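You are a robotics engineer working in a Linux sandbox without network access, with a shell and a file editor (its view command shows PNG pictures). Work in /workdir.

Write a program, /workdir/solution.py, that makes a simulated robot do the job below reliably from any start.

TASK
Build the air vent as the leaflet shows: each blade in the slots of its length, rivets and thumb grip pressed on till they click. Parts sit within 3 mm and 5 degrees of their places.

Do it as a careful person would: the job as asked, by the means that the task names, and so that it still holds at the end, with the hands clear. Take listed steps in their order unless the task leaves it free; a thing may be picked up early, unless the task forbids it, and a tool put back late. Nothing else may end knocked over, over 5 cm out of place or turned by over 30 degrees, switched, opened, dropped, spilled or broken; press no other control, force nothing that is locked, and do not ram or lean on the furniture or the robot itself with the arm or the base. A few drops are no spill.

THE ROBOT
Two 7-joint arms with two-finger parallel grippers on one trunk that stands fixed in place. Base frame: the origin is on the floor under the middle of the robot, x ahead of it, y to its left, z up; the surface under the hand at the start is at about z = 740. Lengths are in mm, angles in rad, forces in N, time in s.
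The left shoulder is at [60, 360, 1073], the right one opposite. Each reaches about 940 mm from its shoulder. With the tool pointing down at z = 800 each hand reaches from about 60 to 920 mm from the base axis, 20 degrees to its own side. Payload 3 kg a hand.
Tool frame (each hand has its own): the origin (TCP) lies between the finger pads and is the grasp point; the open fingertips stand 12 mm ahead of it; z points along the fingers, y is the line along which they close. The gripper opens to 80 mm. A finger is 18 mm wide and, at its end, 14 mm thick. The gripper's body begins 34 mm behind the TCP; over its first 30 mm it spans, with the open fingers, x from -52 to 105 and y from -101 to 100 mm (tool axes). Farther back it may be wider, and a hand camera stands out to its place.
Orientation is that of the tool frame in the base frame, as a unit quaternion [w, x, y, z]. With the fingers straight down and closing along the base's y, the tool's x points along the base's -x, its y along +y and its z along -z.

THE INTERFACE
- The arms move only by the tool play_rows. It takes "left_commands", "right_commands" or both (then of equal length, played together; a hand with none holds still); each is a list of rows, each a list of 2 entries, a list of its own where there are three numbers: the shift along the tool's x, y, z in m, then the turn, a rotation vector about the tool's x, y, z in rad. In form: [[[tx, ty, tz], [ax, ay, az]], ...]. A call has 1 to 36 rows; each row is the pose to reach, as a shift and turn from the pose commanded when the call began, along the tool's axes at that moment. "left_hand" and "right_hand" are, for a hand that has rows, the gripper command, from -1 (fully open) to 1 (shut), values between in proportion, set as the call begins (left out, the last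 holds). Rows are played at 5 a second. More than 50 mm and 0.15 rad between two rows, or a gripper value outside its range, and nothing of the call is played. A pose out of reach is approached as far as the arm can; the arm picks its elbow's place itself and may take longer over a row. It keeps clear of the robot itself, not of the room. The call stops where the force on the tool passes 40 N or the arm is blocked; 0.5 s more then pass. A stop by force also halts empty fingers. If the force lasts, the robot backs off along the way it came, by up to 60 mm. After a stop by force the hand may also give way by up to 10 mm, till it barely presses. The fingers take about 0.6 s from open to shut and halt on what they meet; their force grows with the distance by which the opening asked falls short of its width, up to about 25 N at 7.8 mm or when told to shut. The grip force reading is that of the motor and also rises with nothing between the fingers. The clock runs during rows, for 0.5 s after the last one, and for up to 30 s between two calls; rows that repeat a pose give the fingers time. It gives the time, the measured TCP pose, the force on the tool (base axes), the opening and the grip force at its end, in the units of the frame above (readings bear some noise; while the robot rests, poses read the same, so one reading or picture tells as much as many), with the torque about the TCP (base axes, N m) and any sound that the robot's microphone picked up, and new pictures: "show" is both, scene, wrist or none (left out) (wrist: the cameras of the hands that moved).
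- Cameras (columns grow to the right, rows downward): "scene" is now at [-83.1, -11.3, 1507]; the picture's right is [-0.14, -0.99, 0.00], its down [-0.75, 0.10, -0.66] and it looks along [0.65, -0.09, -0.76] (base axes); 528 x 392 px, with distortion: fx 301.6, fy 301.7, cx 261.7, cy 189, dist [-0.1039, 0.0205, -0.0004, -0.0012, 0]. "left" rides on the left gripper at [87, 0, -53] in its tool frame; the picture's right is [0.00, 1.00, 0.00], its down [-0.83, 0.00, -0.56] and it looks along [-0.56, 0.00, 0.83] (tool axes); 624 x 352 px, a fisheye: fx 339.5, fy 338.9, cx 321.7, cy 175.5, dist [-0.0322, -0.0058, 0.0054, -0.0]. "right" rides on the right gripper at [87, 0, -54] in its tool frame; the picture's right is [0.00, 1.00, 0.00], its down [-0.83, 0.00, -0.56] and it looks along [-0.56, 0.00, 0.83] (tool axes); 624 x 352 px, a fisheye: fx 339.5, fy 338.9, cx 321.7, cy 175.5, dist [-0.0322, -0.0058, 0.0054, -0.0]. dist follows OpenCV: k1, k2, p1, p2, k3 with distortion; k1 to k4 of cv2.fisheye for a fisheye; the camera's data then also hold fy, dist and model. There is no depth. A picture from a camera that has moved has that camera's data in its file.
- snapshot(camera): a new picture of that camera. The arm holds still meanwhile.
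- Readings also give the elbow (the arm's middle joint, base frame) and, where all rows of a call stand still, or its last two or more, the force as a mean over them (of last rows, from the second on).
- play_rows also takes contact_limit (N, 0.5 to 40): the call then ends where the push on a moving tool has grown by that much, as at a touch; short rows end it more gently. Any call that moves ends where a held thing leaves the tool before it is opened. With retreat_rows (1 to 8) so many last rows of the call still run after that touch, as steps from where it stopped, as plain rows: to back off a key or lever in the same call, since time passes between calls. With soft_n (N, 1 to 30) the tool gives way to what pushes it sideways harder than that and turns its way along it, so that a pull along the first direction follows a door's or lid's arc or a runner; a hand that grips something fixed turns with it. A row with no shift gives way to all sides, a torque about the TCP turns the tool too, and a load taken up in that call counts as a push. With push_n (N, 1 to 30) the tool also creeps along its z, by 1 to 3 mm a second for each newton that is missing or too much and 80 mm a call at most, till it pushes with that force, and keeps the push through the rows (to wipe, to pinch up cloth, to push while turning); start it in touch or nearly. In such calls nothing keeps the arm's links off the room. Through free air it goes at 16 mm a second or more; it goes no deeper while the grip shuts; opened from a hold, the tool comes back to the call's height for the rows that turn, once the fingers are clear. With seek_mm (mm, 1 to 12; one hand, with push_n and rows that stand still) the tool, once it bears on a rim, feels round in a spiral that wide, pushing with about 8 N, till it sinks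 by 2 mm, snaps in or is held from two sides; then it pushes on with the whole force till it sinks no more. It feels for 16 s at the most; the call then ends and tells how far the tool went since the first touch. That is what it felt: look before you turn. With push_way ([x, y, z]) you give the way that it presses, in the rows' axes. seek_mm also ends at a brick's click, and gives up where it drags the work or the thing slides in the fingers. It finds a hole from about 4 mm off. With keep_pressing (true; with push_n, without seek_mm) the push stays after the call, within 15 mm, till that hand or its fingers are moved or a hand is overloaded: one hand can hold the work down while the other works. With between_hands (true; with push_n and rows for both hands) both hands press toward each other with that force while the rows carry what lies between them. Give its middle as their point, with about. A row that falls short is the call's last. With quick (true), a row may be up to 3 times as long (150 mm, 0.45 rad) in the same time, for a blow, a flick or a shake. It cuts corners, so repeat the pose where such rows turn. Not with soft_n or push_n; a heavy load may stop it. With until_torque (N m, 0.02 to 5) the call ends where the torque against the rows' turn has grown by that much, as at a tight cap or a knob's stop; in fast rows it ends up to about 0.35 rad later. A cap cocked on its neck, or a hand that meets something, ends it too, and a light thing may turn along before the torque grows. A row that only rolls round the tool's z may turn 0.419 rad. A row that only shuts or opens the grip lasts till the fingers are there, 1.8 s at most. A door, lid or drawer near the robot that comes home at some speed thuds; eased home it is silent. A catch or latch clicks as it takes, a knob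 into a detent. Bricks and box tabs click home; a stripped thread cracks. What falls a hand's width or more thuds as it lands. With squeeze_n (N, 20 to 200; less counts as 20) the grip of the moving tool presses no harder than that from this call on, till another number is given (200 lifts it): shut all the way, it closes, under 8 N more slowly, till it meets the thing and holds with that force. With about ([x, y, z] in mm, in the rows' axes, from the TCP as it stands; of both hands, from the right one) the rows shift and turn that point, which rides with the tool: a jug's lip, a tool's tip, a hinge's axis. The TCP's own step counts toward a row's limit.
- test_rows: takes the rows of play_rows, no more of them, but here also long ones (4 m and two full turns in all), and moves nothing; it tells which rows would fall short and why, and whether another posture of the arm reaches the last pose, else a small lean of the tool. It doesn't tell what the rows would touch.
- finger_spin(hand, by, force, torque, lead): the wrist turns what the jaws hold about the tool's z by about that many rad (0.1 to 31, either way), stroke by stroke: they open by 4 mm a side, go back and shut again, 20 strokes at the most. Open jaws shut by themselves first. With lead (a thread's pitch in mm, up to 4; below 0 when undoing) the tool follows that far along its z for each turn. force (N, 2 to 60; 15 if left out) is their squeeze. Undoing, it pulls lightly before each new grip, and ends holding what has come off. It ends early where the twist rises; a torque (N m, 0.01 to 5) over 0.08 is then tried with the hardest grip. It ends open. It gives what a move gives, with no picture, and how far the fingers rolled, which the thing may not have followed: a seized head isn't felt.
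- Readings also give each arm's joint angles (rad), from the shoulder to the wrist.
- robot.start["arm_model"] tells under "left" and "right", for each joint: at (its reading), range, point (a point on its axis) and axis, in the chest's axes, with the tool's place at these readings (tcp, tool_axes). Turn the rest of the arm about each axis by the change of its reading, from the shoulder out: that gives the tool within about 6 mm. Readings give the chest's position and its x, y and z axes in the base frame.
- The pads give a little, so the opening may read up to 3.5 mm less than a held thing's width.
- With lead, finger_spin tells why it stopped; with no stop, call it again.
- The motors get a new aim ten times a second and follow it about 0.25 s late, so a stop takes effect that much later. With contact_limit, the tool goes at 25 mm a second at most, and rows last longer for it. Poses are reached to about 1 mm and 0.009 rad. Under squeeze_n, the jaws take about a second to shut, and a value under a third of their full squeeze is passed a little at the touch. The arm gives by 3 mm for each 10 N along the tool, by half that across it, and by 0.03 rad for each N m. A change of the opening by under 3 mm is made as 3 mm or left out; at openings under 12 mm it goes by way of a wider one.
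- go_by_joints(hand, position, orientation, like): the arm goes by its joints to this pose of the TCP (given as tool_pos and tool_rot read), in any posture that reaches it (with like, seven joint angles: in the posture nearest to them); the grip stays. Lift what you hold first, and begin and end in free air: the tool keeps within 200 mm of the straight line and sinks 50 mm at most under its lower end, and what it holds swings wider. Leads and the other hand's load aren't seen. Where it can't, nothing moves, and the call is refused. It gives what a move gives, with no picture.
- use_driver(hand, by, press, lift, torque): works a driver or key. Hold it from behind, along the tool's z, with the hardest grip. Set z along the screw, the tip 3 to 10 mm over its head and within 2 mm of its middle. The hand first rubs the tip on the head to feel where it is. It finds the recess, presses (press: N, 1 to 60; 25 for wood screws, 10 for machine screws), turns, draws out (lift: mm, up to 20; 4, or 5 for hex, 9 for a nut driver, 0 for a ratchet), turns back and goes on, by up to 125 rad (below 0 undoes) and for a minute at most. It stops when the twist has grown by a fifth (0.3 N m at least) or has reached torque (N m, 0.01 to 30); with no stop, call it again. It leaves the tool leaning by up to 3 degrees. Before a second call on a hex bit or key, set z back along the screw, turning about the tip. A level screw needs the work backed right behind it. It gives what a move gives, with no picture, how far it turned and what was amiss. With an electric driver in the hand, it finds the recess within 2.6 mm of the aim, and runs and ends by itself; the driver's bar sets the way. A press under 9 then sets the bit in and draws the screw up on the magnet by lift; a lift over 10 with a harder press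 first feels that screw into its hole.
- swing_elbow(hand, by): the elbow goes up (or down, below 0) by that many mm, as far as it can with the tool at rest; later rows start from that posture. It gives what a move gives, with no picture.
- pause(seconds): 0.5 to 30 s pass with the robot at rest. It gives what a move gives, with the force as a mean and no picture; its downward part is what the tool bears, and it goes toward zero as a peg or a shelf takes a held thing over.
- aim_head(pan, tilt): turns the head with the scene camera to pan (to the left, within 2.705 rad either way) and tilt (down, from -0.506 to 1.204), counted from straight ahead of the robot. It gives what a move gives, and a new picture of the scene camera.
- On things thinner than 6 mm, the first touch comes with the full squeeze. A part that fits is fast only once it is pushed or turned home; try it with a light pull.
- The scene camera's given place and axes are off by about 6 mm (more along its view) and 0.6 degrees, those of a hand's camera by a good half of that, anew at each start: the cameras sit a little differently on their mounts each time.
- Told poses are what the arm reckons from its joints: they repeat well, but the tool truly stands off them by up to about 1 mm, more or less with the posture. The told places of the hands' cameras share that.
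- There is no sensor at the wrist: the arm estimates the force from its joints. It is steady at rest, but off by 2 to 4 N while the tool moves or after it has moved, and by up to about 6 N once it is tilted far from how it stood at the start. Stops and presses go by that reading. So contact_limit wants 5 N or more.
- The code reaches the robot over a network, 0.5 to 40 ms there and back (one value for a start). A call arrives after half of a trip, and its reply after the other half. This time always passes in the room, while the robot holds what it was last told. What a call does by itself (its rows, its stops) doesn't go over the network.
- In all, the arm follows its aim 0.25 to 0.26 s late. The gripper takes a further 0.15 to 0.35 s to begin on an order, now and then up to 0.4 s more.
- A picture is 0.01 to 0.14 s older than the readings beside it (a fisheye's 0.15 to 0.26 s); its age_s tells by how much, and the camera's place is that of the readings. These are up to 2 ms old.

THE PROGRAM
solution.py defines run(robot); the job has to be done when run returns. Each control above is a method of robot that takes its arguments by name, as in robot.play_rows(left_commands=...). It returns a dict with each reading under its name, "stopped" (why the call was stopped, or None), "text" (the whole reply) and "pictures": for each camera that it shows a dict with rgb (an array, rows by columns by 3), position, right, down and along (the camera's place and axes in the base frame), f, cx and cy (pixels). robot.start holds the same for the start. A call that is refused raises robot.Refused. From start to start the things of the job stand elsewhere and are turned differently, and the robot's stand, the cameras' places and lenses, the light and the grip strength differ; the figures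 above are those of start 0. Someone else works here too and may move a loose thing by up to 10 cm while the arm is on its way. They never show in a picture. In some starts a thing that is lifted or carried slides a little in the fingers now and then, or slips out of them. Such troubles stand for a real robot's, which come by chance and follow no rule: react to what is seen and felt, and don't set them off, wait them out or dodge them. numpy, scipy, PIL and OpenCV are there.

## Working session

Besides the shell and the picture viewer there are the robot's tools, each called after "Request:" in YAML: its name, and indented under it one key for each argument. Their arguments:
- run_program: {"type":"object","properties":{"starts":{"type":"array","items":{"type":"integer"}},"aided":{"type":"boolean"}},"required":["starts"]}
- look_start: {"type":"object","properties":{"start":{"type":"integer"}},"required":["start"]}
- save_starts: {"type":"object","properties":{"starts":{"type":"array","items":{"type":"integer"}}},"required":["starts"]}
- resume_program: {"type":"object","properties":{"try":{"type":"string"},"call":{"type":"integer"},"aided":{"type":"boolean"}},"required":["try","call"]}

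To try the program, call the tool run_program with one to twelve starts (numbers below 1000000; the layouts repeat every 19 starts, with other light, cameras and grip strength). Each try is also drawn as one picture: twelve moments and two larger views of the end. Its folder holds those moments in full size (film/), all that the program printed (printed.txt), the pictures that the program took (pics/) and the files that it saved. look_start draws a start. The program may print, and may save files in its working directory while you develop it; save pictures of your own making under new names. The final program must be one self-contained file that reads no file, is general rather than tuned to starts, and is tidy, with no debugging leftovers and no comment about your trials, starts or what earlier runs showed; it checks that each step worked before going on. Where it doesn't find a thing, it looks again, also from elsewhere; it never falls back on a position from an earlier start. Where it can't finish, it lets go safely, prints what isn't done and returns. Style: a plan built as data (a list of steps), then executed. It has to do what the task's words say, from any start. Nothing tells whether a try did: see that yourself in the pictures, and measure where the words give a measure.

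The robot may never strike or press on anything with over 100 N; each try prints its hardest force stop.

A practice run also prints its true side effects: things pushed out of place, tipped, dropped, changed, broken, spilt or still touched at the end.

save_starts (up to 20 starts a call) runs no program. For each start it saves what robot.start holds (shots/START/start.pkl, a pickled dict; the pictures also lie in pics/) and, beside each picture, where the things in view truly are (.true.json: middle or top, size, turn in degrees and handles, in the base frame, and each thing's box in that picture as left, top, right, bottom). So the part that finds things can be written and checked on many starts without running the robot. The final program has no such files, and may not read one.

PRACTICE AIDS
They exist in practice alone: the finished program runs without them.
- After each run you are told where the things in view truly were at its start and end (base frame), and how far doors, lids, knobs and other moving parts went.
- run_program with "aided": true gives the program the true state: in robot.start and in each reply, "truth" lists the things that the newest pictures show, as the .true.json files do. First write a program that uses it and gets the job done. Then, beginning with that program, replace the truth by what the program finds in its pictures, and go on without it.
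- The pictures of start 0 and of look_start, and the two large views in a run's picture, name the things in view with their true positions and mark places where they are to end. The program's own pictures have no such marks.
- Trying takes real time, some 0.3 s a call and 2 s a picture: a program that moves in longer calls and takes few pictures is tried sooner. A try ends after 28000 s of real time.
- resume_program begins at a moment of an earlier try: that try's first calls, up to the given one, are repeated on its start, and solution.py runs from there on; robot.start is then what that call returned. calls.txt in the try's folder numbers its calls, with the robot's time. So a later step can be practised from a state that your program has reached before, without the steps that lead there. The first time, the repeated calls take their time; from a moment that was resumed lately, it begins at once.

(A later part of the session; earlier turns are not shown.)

```bash
cd /workdir && cat dev/src/35_kinds.py dev/src/70_ways.py
```

```text
# ---------------------------------------------------------------- the things

@dataclass(eq=False)
class Grasp:
    """A tool pose in a thing's frame, the thing's width there, and how much wider the fingers open for it."""
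    tool: np.ndarray
    width: float
    spare: float
    cost: float = 0.0


@dataclass(eq=False)
class Kind:
    """A sort of thing: x runs along it and z points up once it is built in.

    rests are the ways that it can lie on the table, the usual one first; twins turn it into itself.
    """
    name: str
    colour: str
    blocks: Blocks
    outline: Outline
    rests: list
    grasps: list = field(default_factory=list)
    twins: list = field(default_factory=lambda: [np.eye(4), HALF_TURN])

    @property
    def size(self):
        return float(np.abs(self.blocks.corners()).max())

    @property
    def slender(self):
        return self.size > 5 * np.abs(self.blocks.corners()[..., 1:]).max()


@dataclass(eq=False)
class Thing:
    """local is its pose on its base: another thing, a hand, or None for the table.

    sure: it was seen from close by and not touched since. fallen: it may lie anyhow, also on other things.
    """
    kind: Kind
    local: np.ndarray
    base: object = None
    sure: bool = False
    fallen: bool = False
    clicked: bool = False

    @property
    def pose(self):
        return self.local if self.base is None else self.base.pose @ self.local

    @property
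    def blocks(self):
        return self.kind.blocks.at(self.pose)

    def put(self, place, base):
        self.local, self.base = place if base is None else inverse(base.pose) @ place, base

    def least_turned(self, place):
        """Of the poses in which the thing looks as it does at that place, the one turned least from its own."""
        return min((place @ twin for twin in self.kind.twins), key=lambda twin: apart(twin, self.pose)[1])


TAPER = 0.2
SLOT_ROWS = (60, 40, 20, 0, -20, -40, -60)
RACK_ROWS = (-78, -52, -26, 0, 26, 52, 78)
ON_SIDE, UPSIDE_DOWN, HALF_TURN = turn(X, np.pi / 2), turn(X, np.pi), turn(Z, np.pi)
TILTS = (0, -0.2, 0.2, -0.42, 0.42)
STEEP_TILTS = (*TILTS, -0.62, 0.62, -0.8, 0.8)


def resting(height, tip=np.eye(4)):
    return shift(z=TABLE + height) @ tip


def oblong(x, y):
    return np.array([(x, -y), (x, y), (-x, y), (-x, -y)], float)


def mirrored(half):
    """A closed profile from its right half, listed from the bottom up."""
    return np.array([*half, *((-x, y) for x, y in reversed(half))], float)


def column(radius, low, high):
    across, wide = radius * np.cos(np.pi / 8), radius * np.sin(np.pi / 8)
    slab = Blocks.of(((-across, -wide, low), (across, wide, high)))
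    return Blocks.join([slab.at(turn(Z, k * np.pi / 4)) for k in range(4)])


def pinches(faces, width, bite, spare, offsets=(0,), tilts=TILTS, cost=0.0):
    """Grasps that reach bite deep past a face (a pose with z out of it and y across it); the first offset is best."""
    return [Grasp(face @ tool_pose((offset, 0, 4 + 8.4 * np.cos(tilt) + 5.5 * abs(np.sin(tilt)) - bite), 0, tilt),
                  width, spare, cost + abs(offset - offsets[0]) / 50 + 2 * abs(tilt))
            for face in faces for offset in offsets for tilt in tilts]


def both_ways(face):
    return [face, face @ HALF_TURN]


def blade_length(row):
    return round(161 + 2 * TAPER * row)


def on_side_bar(side, y, z=0.0):
    """A pose on the middle line of one of the frame's two slotted bars, with x along the bar."""
    return flat(side * (81 + TAPER * y), y, z, np.arctan2(1, side * TAPER))


def frame_kind():
    def trapezium(x, y):
        return mirrored([(x - TAPER * y, -y), (x + TAPER * y, y)])

    slots = [(x + TAPER * row, row + y) for row in SLOT_ROWS[::-1]
             for x, y in ((71.54, -2.3), (81.1, -2.3), (81.1, 2.3), (72.46, 2.3))]
    opening = mirrored([(72 - 76 * TAPER, -76), *slots, (72 + 76 * TAPER, 76)])[::-1]
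    outline = Outline.join([Outline.rim(opening, 0, bright=True, trim=1.5, step=2.5),
                            Outline.rim(trapezium(90.2, 83.1), 0, bright=True, trim=3, step=3),
                            Outline.rim(trapezium(96.3, 89.4), -12.2, bright=True, trim=3, step=3),
                            *(Outline.hole(*on_side_bar(s, y)[:2, 3], 0, 2.87) for s in (-1, 1) for y in (-74, 74))])
    bar = Blocks.of(((-83, -8.8, -14), (83, 8.8, 0)), ((-88, -15, -14), (88, 15, -12.3)))
    ends = Blocks.of(((-105, 76, -14), (105, 83, 0)), ((-73, -83, -14), (73, -76, 0)))
    pins = [Blocks.of(((-2, -2, 0), (2, 2, 6))).at(on_side_bar(s, y)) for s in (-1, 1) for y in (-30, 30)]
    blocks = Blocks.join([bar.at(on_side_bar(-1, 0)), bar.at(on_side_bar(1, 0)), ends, *pins])
    grasps = [*pinches([*both_ways(shift(y=79.5)), *both_ways(shift(y=-79.5))], 7, 8, 8, tilts=(0,)),
              *pinches([*both_ways(on_side_bar(-1, 10)), *both_ways(on_side_bar(1, 10))], 17.8, 8, 8, tilts=(0,))]
    return Kind('frame', 'pale', blocks, outline, [resting(14)], grasps, [np.eye(4)])


def blade_kind(row):
    silver = row == 0
    end = blade_length(row) / 2
    body = end - 11
    nub = [(17.5, 10), (17.5, 13), (13.5, 13), (13.5, 10)] if silver else []
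    profile = mirrored([(body - 1.2, -10), (body, -8.8), (body, -5.5), (end, -5.5), (end, 1.5), (body, 1.5), (body, 8.8),
                        (body - 1.2, 10), *nub])
    boxes = [((-body, -2, -10), (body, 2, 10)), ((-end, -2, -5.5), (end, 2, 1.5))]
    boxes += [((s * 13.5, -2, 10), (s * 17.5, 2, 13)) for s in (-1, 1) if silver]
    grasps = [*pinches([shift(z=10)], 4, 7.3, 8, (min(68 - end, 0), 20, 35 - end, end - 35)),
              *pinches([shift(z=10)], 4, 7.3, 3.1, (min(68 - end, 0), 20), (0,), cost=3),
              *pinches(both_ways(ON_SIDE @ shift(z=2)), 20, 3.2, 10, (-42, 42), (0, -0.2), cost=2),
              *pinches(both_ways(ON_SIDE @ shift(z=2)), 20, 7, 10, (-42, 42), (0, -0.2), cost=1)]
    outline = Outline.prism(profile, -2, 2, step=1.5).at(ON_SIDE)
    across = np.abs(outline.along[:, 1]) > 0.5
    outline = Outline.join([outline.only(across), outline.only(~across).bevelled(0.6)])
    return Kind(f'{"silver" if silver else "black"} {blade_length(row)} mm blade', 'pale' if silver else 'black',
                Blocks.of(*boxes), outline, [resting(2, ON_SIDE), resting(10)], grasps)


def rail_kind():
    holes = [Outline.hole(x, 0, up * 4.5, 3.0, up) for x in (-75.5, -30.6, 30.6, 75.5) for up in (-1, 1)]
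    grasps = [*pinches([shift(z=4.5)], 16, 4.3, 10, (0, -25, 25, -50, 50)),
              *pinches([ON_SIDE @ shift(z=8)], 9, 8, 10, (-45, 45), (0, -0.2), cost=1)]
    return Kind('keeper rail', 'pale', Blocks.of(((-83, -8, -4.5), (83, 8, 4.5))),
                Outline.join([Outline.prism(oblong(83, 8), -4.5, 4.5), *holes]), [resting(4.5), resting(8, ON_SIDE)],
                grasps, [np.eye(4), HALF_TURN, UPSIDE_DOWN, UPSIDE_DOWN @ HALF_TURN])


def rivet_kind():
    profile = [(0, -19), (1.3, -19), (2.7, -16.6), (2.7, -5), (6.5, -5), (6.5, 3.4), (5.1, 5), (0, 5)]
    grasps = [*pinches([shift(z=5)], 13, 7.8, 8),
              *pinches(both_ways(shift(z=-15.3) @ turn(Y, np.pi / 2) @ shift(z=2.7)), 5.4, 7.5, 12, tilts=(0,)),
              *pinches([shift(z=-15.3) @ turn(Y, np.pi / 2) @ shift(z=2.7) @ HALF_TURN], 5.4, 7.5, 12, (-2,), (-0.3, 0.3)),
              *pinches(both_ways(turn(Y, np.pi / 2) @ shift(z=6.5)), 13, 11.3, 10, tilts=STEEP_TILTS, cost=0.5),
              *pinches(both_ways(shift(z=-7) @ ON_SIDE @ shift(z=6.5)), 24, 11.3, 10, tilts=STEEP_TILTS, cost=1),
              *pinches([shift(z=-7) @ ON_SIDE @ shift(z=6.5)], 24, 11.3, 10, (-5, 5), (0,), cost=1.5),
              *pinches([UPSIDE_DOWN @ shift(z=19)], 5.4, 11, 10, tilts=(0,))]
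    return Kind('rivet', 'pale', Blocks.join([column(6.5, -5, 5), column(2.7, -18, -5)]), Outline.lathe(profile),
                [resting(6.5, ON_SIDE), resting(5, UPSIDE_DOWN)], grasps, [turn(Z, k * np.pi / 12) for k in range(24)])


def grip_kind():
    profile = mirrored([(2.2, -1), (2.2, -7), (3.2, -8), (6.5, -8), (6.5, 6.8)])
    sides = Outline.prism(profile, -13, 13, step=1).at(turn(Z, np.pi / 2) @ ON_SIDE)
    outline = Outline.join([sides.only(sides.points[:, 2] < 6.7), Outline.bevel(13, 6.5, 8, 1.2)])
    blocks = Blocks.of(((-13, -6.5, -1), (13, 6.5, 6.8)), ((-11.8, -5.3, 6.8), (11.8, 5.3, 8)),
                       *(((-13, s * 2.4, -8), (13, s * 6.5, -1)) for s in (-1, 1)))
    across = turn(Z, np.pi / 2)
    grasps = [*pinches([shift(z=8)], 13, 7.3, 8),
              *pinches(both_ways(ON_SIDE @ shift(z=6.5) @ across), 26, 10, 12, tilts=STEEP_TILTS),
              *pinches(both_ways(ON_SIDE @ shift(z=6.5)), 16, 10, 10, tilts=STEEP_TILTS, cost=0.5),
              *pinches([UPSIDE_DOWN @ shift(z=8) @ across], 26, 10, 12, tilts=(0,)),
              *pinches(both_ways(turn(Y, np.pi / 2) @ shift(z=13)), 13, 10, 10, tilts=(0,), cost=1)]
    rests = [resting(6.5, ON_SIDE), resting(8), resting(8, UPSIDE_DOWN), resting(13, turn(Y, np.pi / 2))]
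    return Kind('thumb grip', 'red', blocks, outline, rests, grasps)


def rack_kind():
    combs = [((s * 39, -88, 8), (s * 51, 88, 16)) for s in (-1, 1)]
    by_blades = [grasp for row in RACK_ROWS
                 for grasp in pinches([shift(0, row, 28)], 4, 7.3, 8, tilts=(0,), cost=abs(row) / 80)]
    return Kind('blade rack', 'wood', Blocks.of(((-60, -93, 0), (60, 93, 8)), *combs),
                Outline.prism(oblong(60, 93), 0, 8), [resting(0)], by_blades)


def stand_kind():
    return Kind('rivet stand', 'wood', Blocks.of(((-72, -20, 0), (72, 20, 20))), Outline.prism(oblong(72, 20), 0, 20),
                [resting(0)])


def leaflet_kind():
    lean = turn(Y, -np.pi / 3)
    sheet = Outline.rim(oblong(149.7, 208.2) + (149.7, 0), 0, bright=True, step=5, trim=5).at(lean)
    blocks = Blocks.join([Blocks.of(((0, -210, -8), (302, 210, 0))).at(lean),
                          Blocks.of(((0, -212, -9), (185, 212, -2)))])
    return Kind('leaflet', 'pale', blocks, sheet, [resting(8.8)])


FRAME, RAIL, RIVET, GRIP = frame_kind(), rail_kind(), rivet_kind(), grip_kind()
RACK, STAND, LEAFLET = rack_kind(), stand_kind(), leaflet_kind()
BLADES = {row: blade_kind(row) for row in SLOT_ROWS}


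# ---------------------------------------------------------------- choosing grasps

LETTING_GO = 3.1   # how much wider than a part the fingers need to open to leave it
LEAST_GAP = 2.5    # between the arm and anything that it works beside
CLEARANCE = 1.5    # of a load over the table that it is to be laid on
PULL = 45.0        # how far a part is drawn over the table at a time
HANDOVER_COST, PUT_DOWN_COST = 3.0, 9.0


@dataclass(eq=False)
class Hold:
    """A way for a hand to have a thing at some place; joints is the arm's posture on the way there."""
    cost: float
    hand: Hand
    grasp: Grasp
    tool: np.ndarray
    joints: np.ndarray


def cheapest(options):
    return min(options, key=lambda option: option.cost, default=None)


def present_grasp(hand):
    return replace(hand.grasp, tool=inverse(hand.load.local), cost=0.0)


def holds(bench, hand, thing, place, grasps, spare=None, margin=LEAST_GAP):
    """The ways in which the hand can come down to have the thing at that place by one of the grasps."""
    return reaches(bench, hand, thing, [(grasp, place @ twin @ grasp.tool) for grasp in grasps
                                        for twin in thing.kind.twins], spare, margin)


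def reaches(bench, hand, thing, pairs, spare=None, margin=LEAST_GAP):
    """Holds for those pairs of grasp and tool pose that the hand can come down to."""
    pairs = [(grasp, tool) for grasp, tool in pairs if tool[2, 2] < -0.6 and abs(tool[2, 1]) < 0.45]
    obstacles = bench.obstacles(bench.family(thing))
    pairs = [(grasp, tool) for grasp, tool in pairs
             if finger_blocks(grasp.width + (grasp.spare if spare is None else spare)).at(tool).gap(obstacles, 1) > 0]
    if not pairs:
        return []
    tools = np.array([tool for _, tool in pairs])
    low, room = hand.arm.solve(tools)
    high, reached = hand.arm.follow(lifted(tools, HOVER), low)
    room = np.minimum(room, hand.arm.room(high))
    gaps = np.minimum(*(Blocks.join([HAND_BODY.at(lifted(tools, up)), hand.arm.links(joints)]).gap(obstacles)
                        for up, joints in ((0, low), (HOVER, high))))
    costs = 3 * np.maximum(0.35 - room, 0) + 0.06 * np.maximum(20 - gaps, 0) + 3 * np.abs(tools[:, 2, 1])
    costs += 0.8 * np.maximum(6 - gaps, 0) + hand.strain(high)
    return [Hold(grasp.cost + costs[k], hand, grasp, tool, high[k])
            for k, (grasp, tool) in enumerate(pairs) if reached[k] and room[k] > 0.06 and gaps[k] > margin]


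@functools.lru_cache(maxsize=2000)
def meetings(kind, given, taken):
    """Costs and tool poses, in the thing's frame, by which a second hand can take it while the first still has it."""
    def sweep(tools, blocks):
        return Blocks.join([blocks.at(tools @ shift(z=-back)) for back in (0, 8, 20, HOVER)])

    tools = np.array([twin @ taken.tool for twin in kind.twins])
    fingers = [Blocks.join([finger_blocks(grasp.width), finger_blocks(grasp.width + grasp.spare)])
               for grasp in (given, taken)]
    gaps = []
    for first, second in itertools.product((fingers[0], HAND_BODY), (fingers[1], HAND_BODY)):
        gap = np.minimum(sweep(tools, second).gap(first.at(given.tool)), second.at(tools).gap(sweep(given.tool, first)))
        gaps.append(gap / (6.0 if HAND_BODY in (first, second) else 1.5))
    gaps = np.min(gaps, axis=0)
    skew = np.abs(tools[:, :3, 1] @ given.tool[:3, 1])
    return [(2 / gap + 0.3 * (1 - parallel), tool) for gap, parallel, tool in zip(gaps, skew, tools) if gap > 1]


def handovers(kind, given, finals):
    """Costs, grasps and tool poses for taking a thing from the other hand, so that one of the final holds follows."""
    best = {hold.grasp: hold.cost for hold in sorted(finals, key=lambda hold: -hold.cost)}
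    return sorted(((HANDOVER_COST + best[grasp] + cost, grasp, tool) for grasp in best
                   for cost, tool in meetings(kind, given, grasp)), key=lambda option: option[0])


def best_pick(bench, thing, finals):
    """The hold to pick the thing up by: best one that fits its seat, else one to hand it over or move it by."""
    picks = [hold for hand in bench.free_hands for hold in holds(bench, hand, thing, thing.pose, thing.kind.grasps)]
    for pick in picks:
        pick.cost += min((hold.cost for hold in finals[pick.hand] if hold.grasp is pick.grasp), default=PUT_DOWN_COST)
    if picks and cheapest(picks).cost > HANDOVER_COST + 1:
        for pick in picks:
            if pick.cost > PUT_DOWN_COST:
                onward = handovers(thing.kind, pick.grasp, finals[bench.other(pick.hand)])
                pick.cost += min(onward[0][0] - PUT_DOWN_COST, -0.5) if onward else 0
    return cheapest(picks)


def hooks(thing, side):
    """Grasps and tool poses that set the shut fingertips on the table just beyond the thing, along the x of side."""
    pairs = []
    for yaw, tilt, offset in itertools.product(np.arange(4) * np.pi / 2, STEEP_TILTS, (0, -6, 6)):
        tool = tool_pose((0, offset, 0), yaw, tilt)
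        tool = lifted(tool, 2 - finger_blocks(0).at(tool).corners()[..., 2].min())
        tools = side @ np.array([shift(x) for x in np.arange(0, thing.kind.size + 40, 1.5)]) @ tool
        touching = np.nonzero(finger_blocks(0).at(tools).gap(thing.blocks, 4) < 3.5)[0]
        if len(touching) and touching[-1] + 1 < len(tools):
            cost = abs(tilt) + abs(np.sin(yaw)) / 2 + abs(offset) / 10
            pairs.append((Grasp(np.eye(4), 0, 0, cost), tools[touching[-1] + 1]))
    return pairs


def tongs(thing):
    """Grasps and tool poses that catch the thing askew or near its edge, which is good enough to draw it along."""
    pairs = []
    for grasp, twin in itertools.product(thing.kind.grasps, thing.kind.twins):
        tool = thing.pose @ twin @ grasp.tool
        if tool[2, 2] < -0.6 and abs(tool[2, 1]) < 0.1 and finger_blocks(0).at(tool).corners()[..., 2].min() > TABLE + 1:
            for skew, offset in itertools.product((0, -0.2, 0.2, -0.4, 0.4), (0, -7, 7)):
                loose = replace(grasp, spare=grasp.spare + 20 * abs(skew), cost=grasp.cost / 2 + abs(skew) + abs(offset) / 10)
                place = tool[:3, 3] + offset * np.cross(tool[:3, 1], Z)
                pairs.append((loose, pose(place) @ turn(Z, skew) @ pose(axes=tool[:3, :3])))
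    return pairs


def best_pull(bench, thing):
    """A hold on the thing or behind it, and the way by which the fingers can draw it into the open from there."""
    place, others = thing.pose, Blocks.join(bench.lying([thing]))
    level = heading(min(place[:3, :3].T, key=lambda axis: abs(axis[2])))
    sides = []
    for yaw in np.linspace(0, 2 * np.pi, 16 if thing.kind.size < 30 else 4, endpoint=False):
        side = flat(*place[:2, 3], TABLE, level + yaw)
        stages = np.array([pose(-share * PULL * side[:3, 0]) for share in (0.1, 0.4, 0.7, 1)])
        gaps = thing.blocks.at(stages).gap(others, 100)
        if gaps.min() > min(3, thing.blocks.gap(others) - 1):
            sides.append((np.linalg.norm((stages[-1] @ place)[:2, 3] - (480, 0)) - gaps[-1], side, stages))
    catches = [hold for hand in bench.free_hands for hold in reaches(bench, hand, thing, tongs(thing))]
    for _, side, stages in sorted(sides, key=lambda option: option[0]):
        options = catches + [hold for hand in bench.free_hands for hold in reaches(bench, hand, thing, hooks(thing, side))]
        options = [hold for hold in options
                   if finger_blocks(hold.grasp.width).at(stages @ hold.tool).gap(others, 2).min() > 1]
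        for hold in sorted(options, key=lambda option: option.cost)[:12]:
            if reaches(bench, hold.hand, thing, [(hold.grasp, stages[-1] @ hold.tool)]):
                return hold, stages[-1][:3, 3]
    return None


def free_spots(bench, span):
    """Places before the robot, up to span to either side, the roomiest first; each with its gap to the nearest thing."""
    places = np.array([shift(x, y, TABLE + 8) for x in range(360, 661, 50) for y in range(-span, span + 1, 50)])
    inside = np.all((places[:, :2, 3] > bench.ends[0] + 110) & (places[:, :2, 3] < bench.ends[1] - 110), axis=1)
    room = Blocks.of(((0, 0, 0), (0, 0, 0))).at(places).gap(Blocks.join(bench.lying()), 130)
    order = np.argsort(np.linalg.norm(places[:, :2, 3] - (480, 0), axis=1) / 8 - room)
    return [(places[k, :2, 3], room[k]) for k in order if inside[k]]


def meeting_place(bench, giver, options):
    """Where to hand the giver's load over, low over free table: the giver's hold, and the taker's on the load."""
    taker, given, obstacles = bench.other(giver), inverse(giver.load.local), bench.obstacles()
    hands = (giver, taker, taker, giver)
    ways = list(itertools.product(free_spots(bench, 250)[:10], (0, -0.45, 0.45, -0.9, 0.9)))
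    best = (np.inf, None)
    for rank, ((_, grasp, taken), height) in enumerate(itertools.product(options[:6], (805, 835, 870, 920))):
        if best[0] < 1 + 0.3 * rank:
            break
        across = unit(taken[:3, 2] - given[:3, 2])
        up = unit(np.cross(across, np.cross(-given[:3, 2] - taken[:3, 2] + 0.05 * given[:3, 0], across)))
        between_hands = pose(given[:3, 3], np.array([np.cross(across, up), across, up]).T)
        places = np.array([flat(*spot, height, yaw + np.pi * (giver.side == 'right')) for (spot, _), yaw in ways])
        places = places @ inverse(between_hands)
        tools = [places @ given, places @ taken, places @ taken @ shift(z=-HOVER), places @ given @ shift(z=-HOVER)]
        blocks = (giver.blocks(), hand_blocks(grasp.width + grasp.spare), hand_blocks(WIDE_OPEN), hand_blocks(40))
        gaps = np.min([body.at(tool).gap(obstacles) for body, tool in zip(blocks, tools)], axis=0)
        if gaps.max() < TRAVEL_GAP + 2:
            continue
        (giving, _), (taking, _) = solved = giver.arm.solve(tools[0]), taker.arm.solve(tools[1])
        backed = taker.arm.follow(tools[2], taking), giver.arm.follow(tools[3], giving)
        room = np.min([*(room for _, room in solved),
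                       *(hand.arm.room(joints) * reached for hand, (joints, reached) in zip(hands[2:], backed))], axis=0)
        links = [hand.arm.links(joints) for hand, (joints, _) in zip(hands, (*solved, *backed))]
        gaps = np.min([gaps, *(link.gap(obstacles) for link in links), links[1].gap(HAND_BODY.at(tools[0])),
                       links[0].gap(Blocks.join([links[1], HAND_BODY.at(tools[1])]))], axis=0)
        costs = np.array([0.2 * abs(yaw) + 1 - free / 130 for (_, free), yaw in ways]) + 0.1 * rank
        costs += 3 * np.maximum(0.4 - room, 0) + giver.strain(giving) + taker.strain(taking)
        costs[(gaps < TRAVEL_GAP + 2) | (room < 0.12)] = np.inf
        k = costs.argmin()
        if costs[k] < best[0]:
            best = costs[k], (Hold(0, giver, giver.grasp, tools[0][k], giving[k]),
                              Hold(0, taker, grasp, taken, backed[0][0][k]))
    return best[1]


def resting_place(bench, hand, finals):
    """A hold by which the hand can lay its load down so that it can be taken up in a better way."""
    load, grasp = hand.load, present_grasp(hand)
    held, best = load.local, None
    hand.load = None
    for spot, _ in free_spots(bench, 350)[:8]:
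        for rest, yaw in itertools.product(load.kind.rests, np.arange(8) * np.pi / 4):
            load.put(flat(*spot, 0, yaw) @ rest, None)
            if load.blocks.gap(Blocks.join(bench.lying([load]))) < 25:
                continue
            hold = cheapest(holds(bench, hand, load, lifted(load.pose, CLEARANCE), [grasp]))
            pick = hold and best_pick(bench, load, finals)
            if pick and pick.cost + hold.cost < (best.cost if best else PUT_DOWN_COST):
                best = Hold(pick.cost + hold.cost, hand, grasp, hold.tool, hold.joints)
        if best:
            break
    hand.load, load.local, load.base = load, held, hand
    return best


def any_resting_place(bench, hand):
    """A hold by which the hand can set its load on free table as it hangs in the fingers."""
    for spot, _ in free_spots(bench, 350):
        for yaw in (0, np.pi / 2, -np.pi / 2):
            tool = tool_pose((*spot, 0), yaw)
            tool = lifted(tool, TABLE + CLEARANCE - hand.blocks().at(tool).corners()[..., 2].min())
            if hold := cheapest(holds(bench, hand, hand.load, tool @ hand.load.local, [present_grasp(hand)])):
                if hand.load.kind.blocks.at(tool @ hand.load.local).gap(Blocks.join(bench.lying())) > 10:
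                    return hold
    raise Trouble(f'there is no room to lay the {hand.load.kind.name} down')
```

```bash
cd /workdir && cat dev/src/10_geometry.py dev/src/50_hand.py dev/src/60_bench.py dev/src/90_plan.py
```

```text
"""Builds the air vent: seven blades, two keeper rails, four push rivets and the thumb grip.

Lengths are in mm, angles in rad; a pose is a 4 x 4 matrix in the base frame.
"""
import contextlib
import functools
import heapq
import itertools
from dataclasses import dataclass, field, replace

import cv2
import numpy as np
from scipy.optimize import linear_sum_assignment
from scipy.spatial.transform import Rotation

X, Y, Z = np.eye(3)
TABLE = 740.0


class Trouble(Exception):
    """A step did not work out; it may be tried again."""


class Missing(Trouble):
    """A thing cannot be seen."""


# ---------------------------------------------------------------- poses

def pose(place=(0, 0, 0), axes=None):
    out = np.eye(4)
    out[:3, 3] = place
    if axes is not None:
        out[:3, :3] = axes
    return out


def many_poses(places, rotations):
    out = np.tile(np.eye(4), (len(places), 1, 1))
    out[:, :3, 3], out[:, :3, :3] = places, rotations.as_matrix()
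    return out


def shift(x=0.0, y=0.0, z=0.0):
    return pose((x, y, z))


def turn(axis, angle=1.0):
    return pose(axes=Rotation.from_rotvec(np.asarray(axis, float) * angle).as_matrix())


def flat(x, y, z, yaw):
    return shift(x, y, z) @ turn(Z, yaw)


def inverse(t):
    return pose(-t[:3, :3].T @ t[:3, 3], t[:3, :3].T)


def carry(t, points):
    return np.asarray(points, float) @ t[:3, :3].T + t[:3, 3]


def nudge(step):
    """The pose for a shift and a rotation vector."""
    return pose(step[:3], Rotation.from_rotvec(step[3:6]).as_matrix())


def step_between(a, b):
    """Shift and rotation vector from a to b, in a's axes."""
    d = inverse(a) @ b
    return np.r_[d[:3, 3], Rotation.from_matrix(d[:3, :3]).as_rotvec()]


def apart(a, b):
    """Distance and angle between two poses."""
    step = step_between(a, b)
    return np.linalg.norm(step[:3]), np.linalg.norm(step[3:])


def between(a, b, stride, swing):
    """Poses along the straight way from a to b, b included."""
    step = step_between(a, b)
    count = int(max(1, np.ceil(np.linalg.norm(step[:3]) / stride), np.ceil(np.linalg.norm(step[3:]) / swing)))
    return [a @ nudge(step * (k + 1) / count) for k in range(count)]


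def nearest_on(a, b, t):
    """The pose on the straight way from a to b that lies nearest to t."""
    step = step_between(a, b)
    return a @ nudge(step * np.clip(step_between(a, t)[:3] @ step[:3] / (step[:3] @ step[:3] + 1e-9), 0, 1))


def lifted(t, height):
    return shift(z=height) @ t


def bulge(places):
    """How far the places stray from an even way between the first and the last."""
    return np.linalg.norm(places - np.linspace(places[0], places[-1], len(places)), axis=1).max()


def heading(vector):
    return float(np.arctan2(vector[1], vector[0]))


def unit(vector):
    return vector / (np.linalg.norm(vector, axis=-1, keepdims=True) + 1e-12)


def squared_up(axes):
    u, _, vt = np.linalg.svd(axes)
    return u @ vt


# ---------------------------------------------------------------- clearance

class Blocks:
    """Rounded boxes: poses (..., n, 4, 4), half sizes (n, 3) and radii (n)."""

    def __init__(self, poses, halves, radii):
        self.poses, self.halves, self.radii = poses, halves, radii

    @staticmethod
    def of(*boxes):
        """Each box is (low corner, high corner) or (low corner, high corner, radius)."""
        low, high = (np.array([box[k] for box in boxes], float) for k in (0, 1))
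        radii = np.array([box[2] if len(box) > 2 else 0.0 for box in boxes])
        return Blocks(np.array([pose(p) for p in (low + high) / 2]), np.abs(high - low) / 2, radii)

    @staticmethod
    def join(groups):
        lead = np.broadcast_shapes(*(g.poses.shape[:-3] for g in groups))
        poses = [np.broadcast_to(g.poses, lead + g.poses.shape[-3:]) for g in groups]
        return Blocks(np.concatenate(poses, axis=-3), np.vstack([g.halves for g in groups]),
                      np.concatenate([g.radii for g in groups]))

    def at(self, t):
        return Blocks(np.asarray(t)[..., None, :, :] @ self.poses, self.halves, self.radii)

    def grown(self, margin):
        return Blocks(self.poses, self.halves, self.radii + margin)

    def corners(self):
        signs = np.array(list(itertools.product((-1, 1), repeat=3)))
        return np.array([carry(t, signs * (half + radius)) for t, half, radius in zip(self.poses, self.halves, self.radii)])

    def gap(self, other, limit=30.0):
        """The least distance to the other blocks (below 0: they overlap), told up to limit."""
        lead = np.broadcast_shapes(self.poses.shape[:-3], other.poses.shape[:-3])
        a, b = (np.broadcast_to(g.poses, lead + g.poses.shape[-3:]).reshape(-1, len(g.radii), 4, 4)
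                for g in (self, other))
        offset = b[:, None, :, :3, 3] - a[:, :, None, :3, 3]
        inside = np.abs(np.einsum('nijk,njkl->nijl', offset, b[..., :3, :3])) - other.halves
        rough = (np.linalg.norm(np.maximum(inside, 0), axis=-1) - other.radii
                 - (np.linalg.norm(self.halves, axis=1) + self.radii)[:, None])
        n, i, j = np.nonzero(rough < limit)
        axes_a, axes_b, offset = a[n, i, :3, :3].swapaxes(1, 2), b[n, j, :3, :3].swapaxes(1, 2), offset[n, i, j]
        crossed = np.cross(axes_a[:, :, None], axes_b[:, None, :]).reshape(-1, 9, 3)
        ways = unit(np.concatenate([axes_a, axes_b, crossed, offset[:, None]], axis=1))
        spread = (np.abs(ways @ axes_a.swapaxes(1, 2)) @ self.halves[i, :, None]
                  + np.abs(ways @ axes_b.swapaxes(1, 2)) @ other.halves[j, :, None])
        gaps = (np.abs(ways @ offset[..., None]) - spread)[..., 0]
        gaps[np.linalg.norm(ways, axis=-1) < 0.5] = -np.inf
        least = np.full(len(a), float(limit))
        np.minimum.at(least, n, gaps.max(axis=1) - self.radii[i] - other.radii[j])
        return least.reshape(lead)

    def hide(self, eye, points, slack=0.3):
        """Which points lie behind these blocks as seen from the place eye."""
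        axes, offsets = self.poses[:, :3, :3], eye - self.poses[:, :3, 3]
        halves = self.halves + self.radii[:, None]
        rays = unit(points - eye)
        nearest = -rays @ offsets.T
        n, m = np.nonzero((offsets ** 2).sum(axis=1) - np.maximum(nearest, 0) ** 2 < (halves ** 2).sum(axis=1))
        start = np.einsum('mk,mkl->ml', offsets, axes)[m]
        way = np.einsum('nk,nkl->nl', rays[n], axes[m]) + 1e-12
        first, second = (-halves[m] - start) / way, (halves[m] - start) / way
        enter, leave = np.minimum(first, second).max(axis=1), np.maximum(first, second).min(axis=1)
        hidden = np.zeros(len(points), bool)
        hidden[n[(enter < leave) & (leave > 0) & (enter < np.linalg.norm(points[n] - eye, axis=1) - slack)]] = True
        return hidden


# ---------------------------------------------------------------- the hands

STILL = [[0.0, 0.0, 0.0], [0.0, 0.0, 0.0]]
WIDE_OPEN = 80.0
GIVE = 0.4  # mm by which the arm yields to each newton


class Hand:
    """One arm with its gripper and camera. aim is the pose last asked for; load and grasp tell what it holds."""

    def __init__(self, robot, side):
        start = robot.start
        self.robot, self.side = robot, side
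        self.arm = Arm(start['arm_model'][side], pose(start['chest position'], np.array(start['chest axes']).T))
        self.load = self.grasp = None
        self.clicked = False
        self.bound_for, self.setbacks = None, []
        self.note(start)
        self.aim = self.pose
        self.told_mount = inverse(self.pose) @ self.told_camera(start['pictures'][side])
        self.mount = Guess(self.told_mount, (3, 3, 3, 0.005, 0.005, 0.005))

    @staticmethod
    def told_camera(picture):
        return pose(picture['position'], squared_up(np.array([picture[way] for way in ('right', 'down', 'along')]).T))

    def note(self, reply):
        w, x, y, z = reply[f'{self.side}_tool_rot']
        self.pose = pose(reply[f'{self.side}_tool_pos'], Rotation.from_quat([x, y, z, w]).as_matrix())
        self.joints = np.array(reply[f'{self.side}_joint angles'])
        self.opening = reply[f'{self.side}_width']
        self.force = np.array(reply[f'{self.side}_ft_force'])
        self.stopped = reply['stopped']
        self.clicked |= any(sound in (reply.get('heard') or '') for sound in ('snap', 'click'))

    def grips(self, width):
        """Whether the shut fingers stand as they do on a thing of that width."""
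        return max(1.0, width - 4) < self.opening < width + 1.5

    def check_load(self):
        if self.load and not self.grips(self.grasp.width):
            self.aim = self.pose
            raise Trouble(f'the {self.load.kind.name} is no longer held')

    def strain(self, joints):
        """A cost for postures that are far from the easy one, or like those in which something went wrong."""
        return (0.03 * np.abs(joints - EASY_POSTURE).sum(axis=1) + np.maximum(np.abs(joints[:, 4]) - 1.5, 0)
                + sum(1.5 * (np.abs(joints - setback).max(axis=1) < 0.3) for setback in self.setbacks))

    def blocks(self):
        """The hand with what it holds, in the tool's frame."""
        blocks = hand_blocks(self.opening)
        return Blocks.join([blocks, self.load.kind.blocks.at(self.load.local)]) if self.load else blocks

    def links(self):
        links = self.arm.links(self.joints[None])
        return Blocks(links.poses[0], links.halves, links.radii)

    def body(self):
        """The whole arm as it stands."""
        return Blocks.join([self.blocks().at(self.pose), self.links()])

    def play(self, poses, **options):
        """Goes through the poses; tells whether it got to the end."""
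        for first in range(0, len(poses), 36):
            batch = poses[first:first + 36]
            steps = [step_between(self.aim, goal) for goal in batch]
            rows = [[(step[:3] / 1000).tolist(), step[3:].tolist()] for step in steps]
            self.note(self.robot.play_rows(**{f'{self.side}_commands': rows}, **options))
            self.check_load()
            distance, angle = apart(self.pose, batch[-1])
            if self.stopped or distance > 14 or angle > 0.1:
                on_line = "row's line" in (self.stopped or '')
                self.aim = nearest_on(self.aim, batch[-1], self.pose) if on_line else self.pose
                return False
            self.aim = batch[-1]
        return True

    def move(self, goal, speed=40):
        if not self.play(between(self.aim, goal, speed / 5, 0.06)):
            raise Trouble(f'the {self.side} hand was stopped: {self.stopped or "out of reach"}')

    def feel(self, goal, speed=4.0, limit=6):
        """Creeps toward the goal; tells whether it met something on the way."""
        return not self.play(between(self.aim, goal, speed / 5, speed / 500), contact_limit=limit)

    def creep(self, goal, speed=10.0):
        """Goes to the goal gently, where nothing should be in the way; a touch counts once it is felt twice."""
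        if self.feel(goal, speed) and self.feel(goal, min(speed, 5), 8):
            raise Trouble(f'the {self.side} hand met something unforeseen')

    def push(self, force, rows=1, **options):
        """Pushes straight down with that force; the push stays till ease_off."""
        self.note(self.robot.play_rows(**{f'{self.side}_commands': [STILL] * rows}, push_n=force,
                                       push_way=(-self.pose[2, :3]).tolist(), **options))
        self.aim = pose(-GIVE * self.force) @ self.pose
        self.check_load()

    def ease_off(self):
        self.swing(self.pose, self.joints)

    def press(self):
        """Pushes down, harder each time, till something clicks, and eases off."""
        for force in (16, 24, 30):
            if not self.clicked:
                self.push(force, rows=8)
        self.ease_off()

    def fingers(self, opening):
        command = float(np.clip(1 - 2 * opening / WIDE_OPEN, -1, 1))
        self.note(self.robot.play_rows(**{f'{self.side}_commands': [STILL], f'{self.side}_hand': command}))
        if self.stopped:
            self.aim = self.pose

    def wait(self, seconds):
        self.note(self.robot.pause(seconds=seconds))

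    def swing(self, goal, joints):
        """Goes to the goal by a straight way of the joints, in pieces that the arm takes."""
        tools = self.arm.chain(np.linspace(self.joints, joints, int(np.abs(joints - self.joints).max() / 0.06) + 2))[0]
        places = tools[:, :3, 3]
        if (self.load and np.abs(joints - self.joints).max() > 2.2 or bulge(places) > 150
                or places[:, 2].min() < places[[0, -1], 2].min() - 35):
            halfway = (self.joints + joints) / 2
            self.swing(self.arm.chain(halfway[None])[0][0], halfway)
            return self.swing(goal, joints)
        x, y, z, w = Rotation.from_matrix(goal[:3, :3]).as_quat().tolist()
        try:
            self.note(self.robot.go_by_joints(hand=self.side, position=goal[:3, 3].tolist(), orientation=[w, x, y, z],
                                              like=joints.tolist()))
            self.aim = self.pose if self.stopped else goal
            arrived = not self.stopped
        except self.robot.Refused:
            stops = [self.aim, *tools[1:-1], goal]
            arrived = self.play([step for a, b in itertools.pairwise(stops) for step in between(a, b, 25, 0.12)])
        self.check_load()
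        if not arrived:
            raise Trouble(f'the {self.side} hand was stopped: {self.stopped or "out of reach"}')

    def look(self, others):
        """A view from where the hand stands, once it is at rest; others are the blocks of the other arm."""
        self.wait(0.8)
        picture = self.robot.snapshot(camera=self.side)['pictures'][self.side]
        tool = self.told_camera(picture) @ inverse(self.told_mount)
        return View(picture, tool, self.mount, Blocks.join([finger_blocks(self.opening).grown(0.7).at(tool), *others]))


# ---------------------------------------------------------------- the bench

TRAVEL_GAP = 14.0
HOVER = 45.0


def walls(back, left):
    return Blocks.of(((-200, -1500, TABLE - 60), (1500, 1500, TABLE)), ((back, -1500, TABLE), (back + 99, 1500, 1900)),
                     ((150, left, TABLE), (1500, left + 99, 1900)))


class Bench:
    """What is known of the table and the things on it, and the arms' ways among them."""

    def __init__(self, robot):
        self.hands = [Hand(robot, side) for side in ('left', 'right')]
        self.room = walls(1500, 1500)
        self.ends = (np.array([160, -1100]), np.array([1300, 900]))
        self.clutter = []
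        self.things = []

    def other(self, hand):
        return self.hands[1 - self.hands.index(hand)]

    @property
    def free_hands(self):
        return [hand for hand in self.hands if not hand.load]

    def all(self, kind):
        return [thing for thing in self.things if thing.kind is kind]

    @property
    def frame(self):
        return self.all(FRAME)[0]

    def family(self, thing):
        """The thing and what rides on it."""
        return [thing, *(child for child in self.things if child.base is thing)]

    def lying(self, leave=()):
        """The blocks of everything on the table."""
        return [*self.clutter, *(thing.blocks.grown(4 if thing.kind is LEAFLET else 0) for thing in self.things
                                 if thing not in leave and thing.base not in self.hands)]

    def obstacles(self, leave=()):
        return Blocks.join([self.room, *self.lying(leave)])

    def gaps(self, hand, joints, tools, more=()):
        """How clear the arm is of the things, the other arm and more blocks in these postures."""
        moving = Blocks.join([hand.blocks().at(tools), hand.arm.links(joints)])
        return moving.gap(Blocks.join([self.obstacles(), self.other(hand).body().grown(3), *more]))

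    def way_is_clear(self, hand, start, end):
        """Whether the straight way of the joints is clear; near its ends it may be as close to things as they are."""
        shares = np.linspace(0, 1, int(np.abs(end - start).max() / 0.03) + 3)
        joints = start + shares[:, None] * (end - start)
        tools = hand.arm.chain(joints)[0]
        if bulge(tools[:, :3, 3]) > 200:
            return False
        gaps = self.gaps(hand, joints, tools)
        needed = np.minimum(gaps[0] - 1 + 40 * shares, gaps[-1] - 1 + 40 * (1 - shares))
        return bool(gaps[-1] > 2 and np.all(gaps >= np.minimum(TRAVEL_GAP, needed)))

    def route(self, hand, goal, joints):
        """Stops (pose, joints) on a clear way to the goal."""
        if self.way_is_clear(hand, hand.joints, joints):
            return [(goal, joints)]
        if self.gaps(hand, joints[None], goal[None])[0] < 2:
            return None
        inward = [np.r_[unit(hand.arm.shoulder[:2] - end[:2, 3]), 0] for end in (hand.pose, goal)]
        stops = np.array([*(lifted(pose(way * back) @ end, up) for end, way in zip((hand.pose, goal), inward)
                            for up, back in ((35, 0), (20, 90), (100, 60), (200, 130), (300, 0))),
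                          *(tool_pose((x, y * hand.arm.shoulder[1], z), 0)
                            for x, y, z in ((450, 0.5, 880), (480, 0.7, 1020), (520, 0.2, 980))), self.parking(hand)])
        postures, room = hand.arm.solve(stops)
        nearby, reached = hand.arm.follow(stops[:10], np.repeat([hand.joints, joints], 5, axis=0), rounds=12)
        nodes = [(hand.pose, hand.joints), *zip(stops[room > 0], postures[room > 0]),
                 *zip(stops[:10][reached], nearby[reached]), (goal, joints)]
        queue, visited = [(0.0, (0,))], set()
        while queue:
            length, path = heapq.heappop(queue)
            last = path[-1]
            if last in visited or len(path) > 1 and not self.way_is_clear(hand, nodes[path[-2]][1], nodes[last][1]):
                continue
            if last == len(nodes) - 1:
                return [nodes[k] for k in path[1:]]
            visited.add(last)
            for k, (_, posture) in enumerate(nodes):
                heapq.heappush(queue, (length + 0.2 + np.linalg.norm((posture - nodes[last][1])[:6]), (*path, k)))
        return None

    def travel(self, hand, goal, joints=None, patient=True):
        """Takes the hand to the goal; if patient, the other arm first gets out of the way where it has to."""
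        if joints is None:
            (joints,), (room,) = hand.arm.solve([goal])
            if room < 0:
                raise Trouble(f'a pose is out of reach of the {hand.side} arm')
        hand.bound_for = joints
        stops = self.route(hand, goal, joints)
        if stops is None and patient and not self.other(hand).load:
            self.park(self.other(hand), patient=False)
            stops = self.route(hand, goal, joints)
        if stops is None:
            raise Trouble(f'the {hand.side} arm has no clear way')
        for stop in stops:
            hand.swing(*stop)

    @staticmethod
    def parking(hand):
        return tool_pose((430, hand.arm.shoulder[1], 1220), 0)

    def parked(self, hand):
        return apart(hand.pose, self.parking(hand))[0] < 10

    def park(self, hand, patient=True):
        if not hand.load and not self.parked(hand):
            self.travel(hand, self.parking(hand), patient=patient)

    def approach(self, hand, tool, joints):
        """Takes the hand over the tool pose, with the other arm clear of the way down."""
        above = lifted(tool, HOVER)
        arm = Blocks.join([hand.blocks().at(above), hand.arm.links(joints[None])])
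        if min(arm.at(shift(z=-down)).gap(self.other(hand).body()).min() for down in (0, HOVER)) < 25:
            self.park(self.other(hand))
        self.travel(hand, above, joints)


# ---------------------------------------------------------------- the plan

def leaflet_order():
    """The fittings in the leaflet's order: blades from the longest down, rails, rivets, thumb grip."""
    blades = {row: Fitting(kind.name, kind, shift(0, row, -2), lead=12) for row, kind in BLADES.items()}
    rails = [Fitting(f'{name} keeper rail', RAIL, on_side_bar(side, 0, 4.5), lead=6, drop=4.75)
             for name, side in (('first', -1), ('second', 1))]
    rivets = [Fitting(f'rivet at the {end} end of the {rail.name}', RIVET, shift(x, 0, 9.5), lead=14, clicks=True, on=rail)
              for rail in rails for end, x in (('wide', 75.5), ('narrow', -75.5))]
    grip = Fitting('thumb grip', GRIP, shift(z=11), lead=7, clicks=True, on=blades[0])
    return [*blades.values(), *rails, *rivets, grip]


FITTINGS = leaflet_order()
PLAN = [('look over the table', Builder.survey, ()),
        ('tell the blades apart', Builder.sort_blades, ()),
        ('give the rack room', Builder.free_rack, ()),
        ('give the frame room', Builder.free_frame, (FITTINGS,)),
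        *((f'put in the {fitting.name}', Builder.build_in, (fitting,)) for fitting in FITTINGS)]


def carry_out(builder, action, arguments):
    """Tries a step till it works; tells whether it did."""
    for attempt in range(TRIES):
        try:
            if attempt:
                builder.recover()
            action(builder, *arguments)
            return True
        except Trouble as trouble:
            print(f'Trouble: {trouble}.')
    return False


def run(robot):
    builder = Builder(robot)
    for done, (title, action, arguments) in enumerate(PLAN):
        if not carry_out(builder, action, arguments):
            print('Not done:', '; '.join(step[0] for step in PLAN[done:]))
            carry_out(builder, Builder.recover, ())
            break
        print(f'Done: {title}.')
    if not carry_out(builder, Builder.finish, ()):
        print('Not done: take the hands clear')
```

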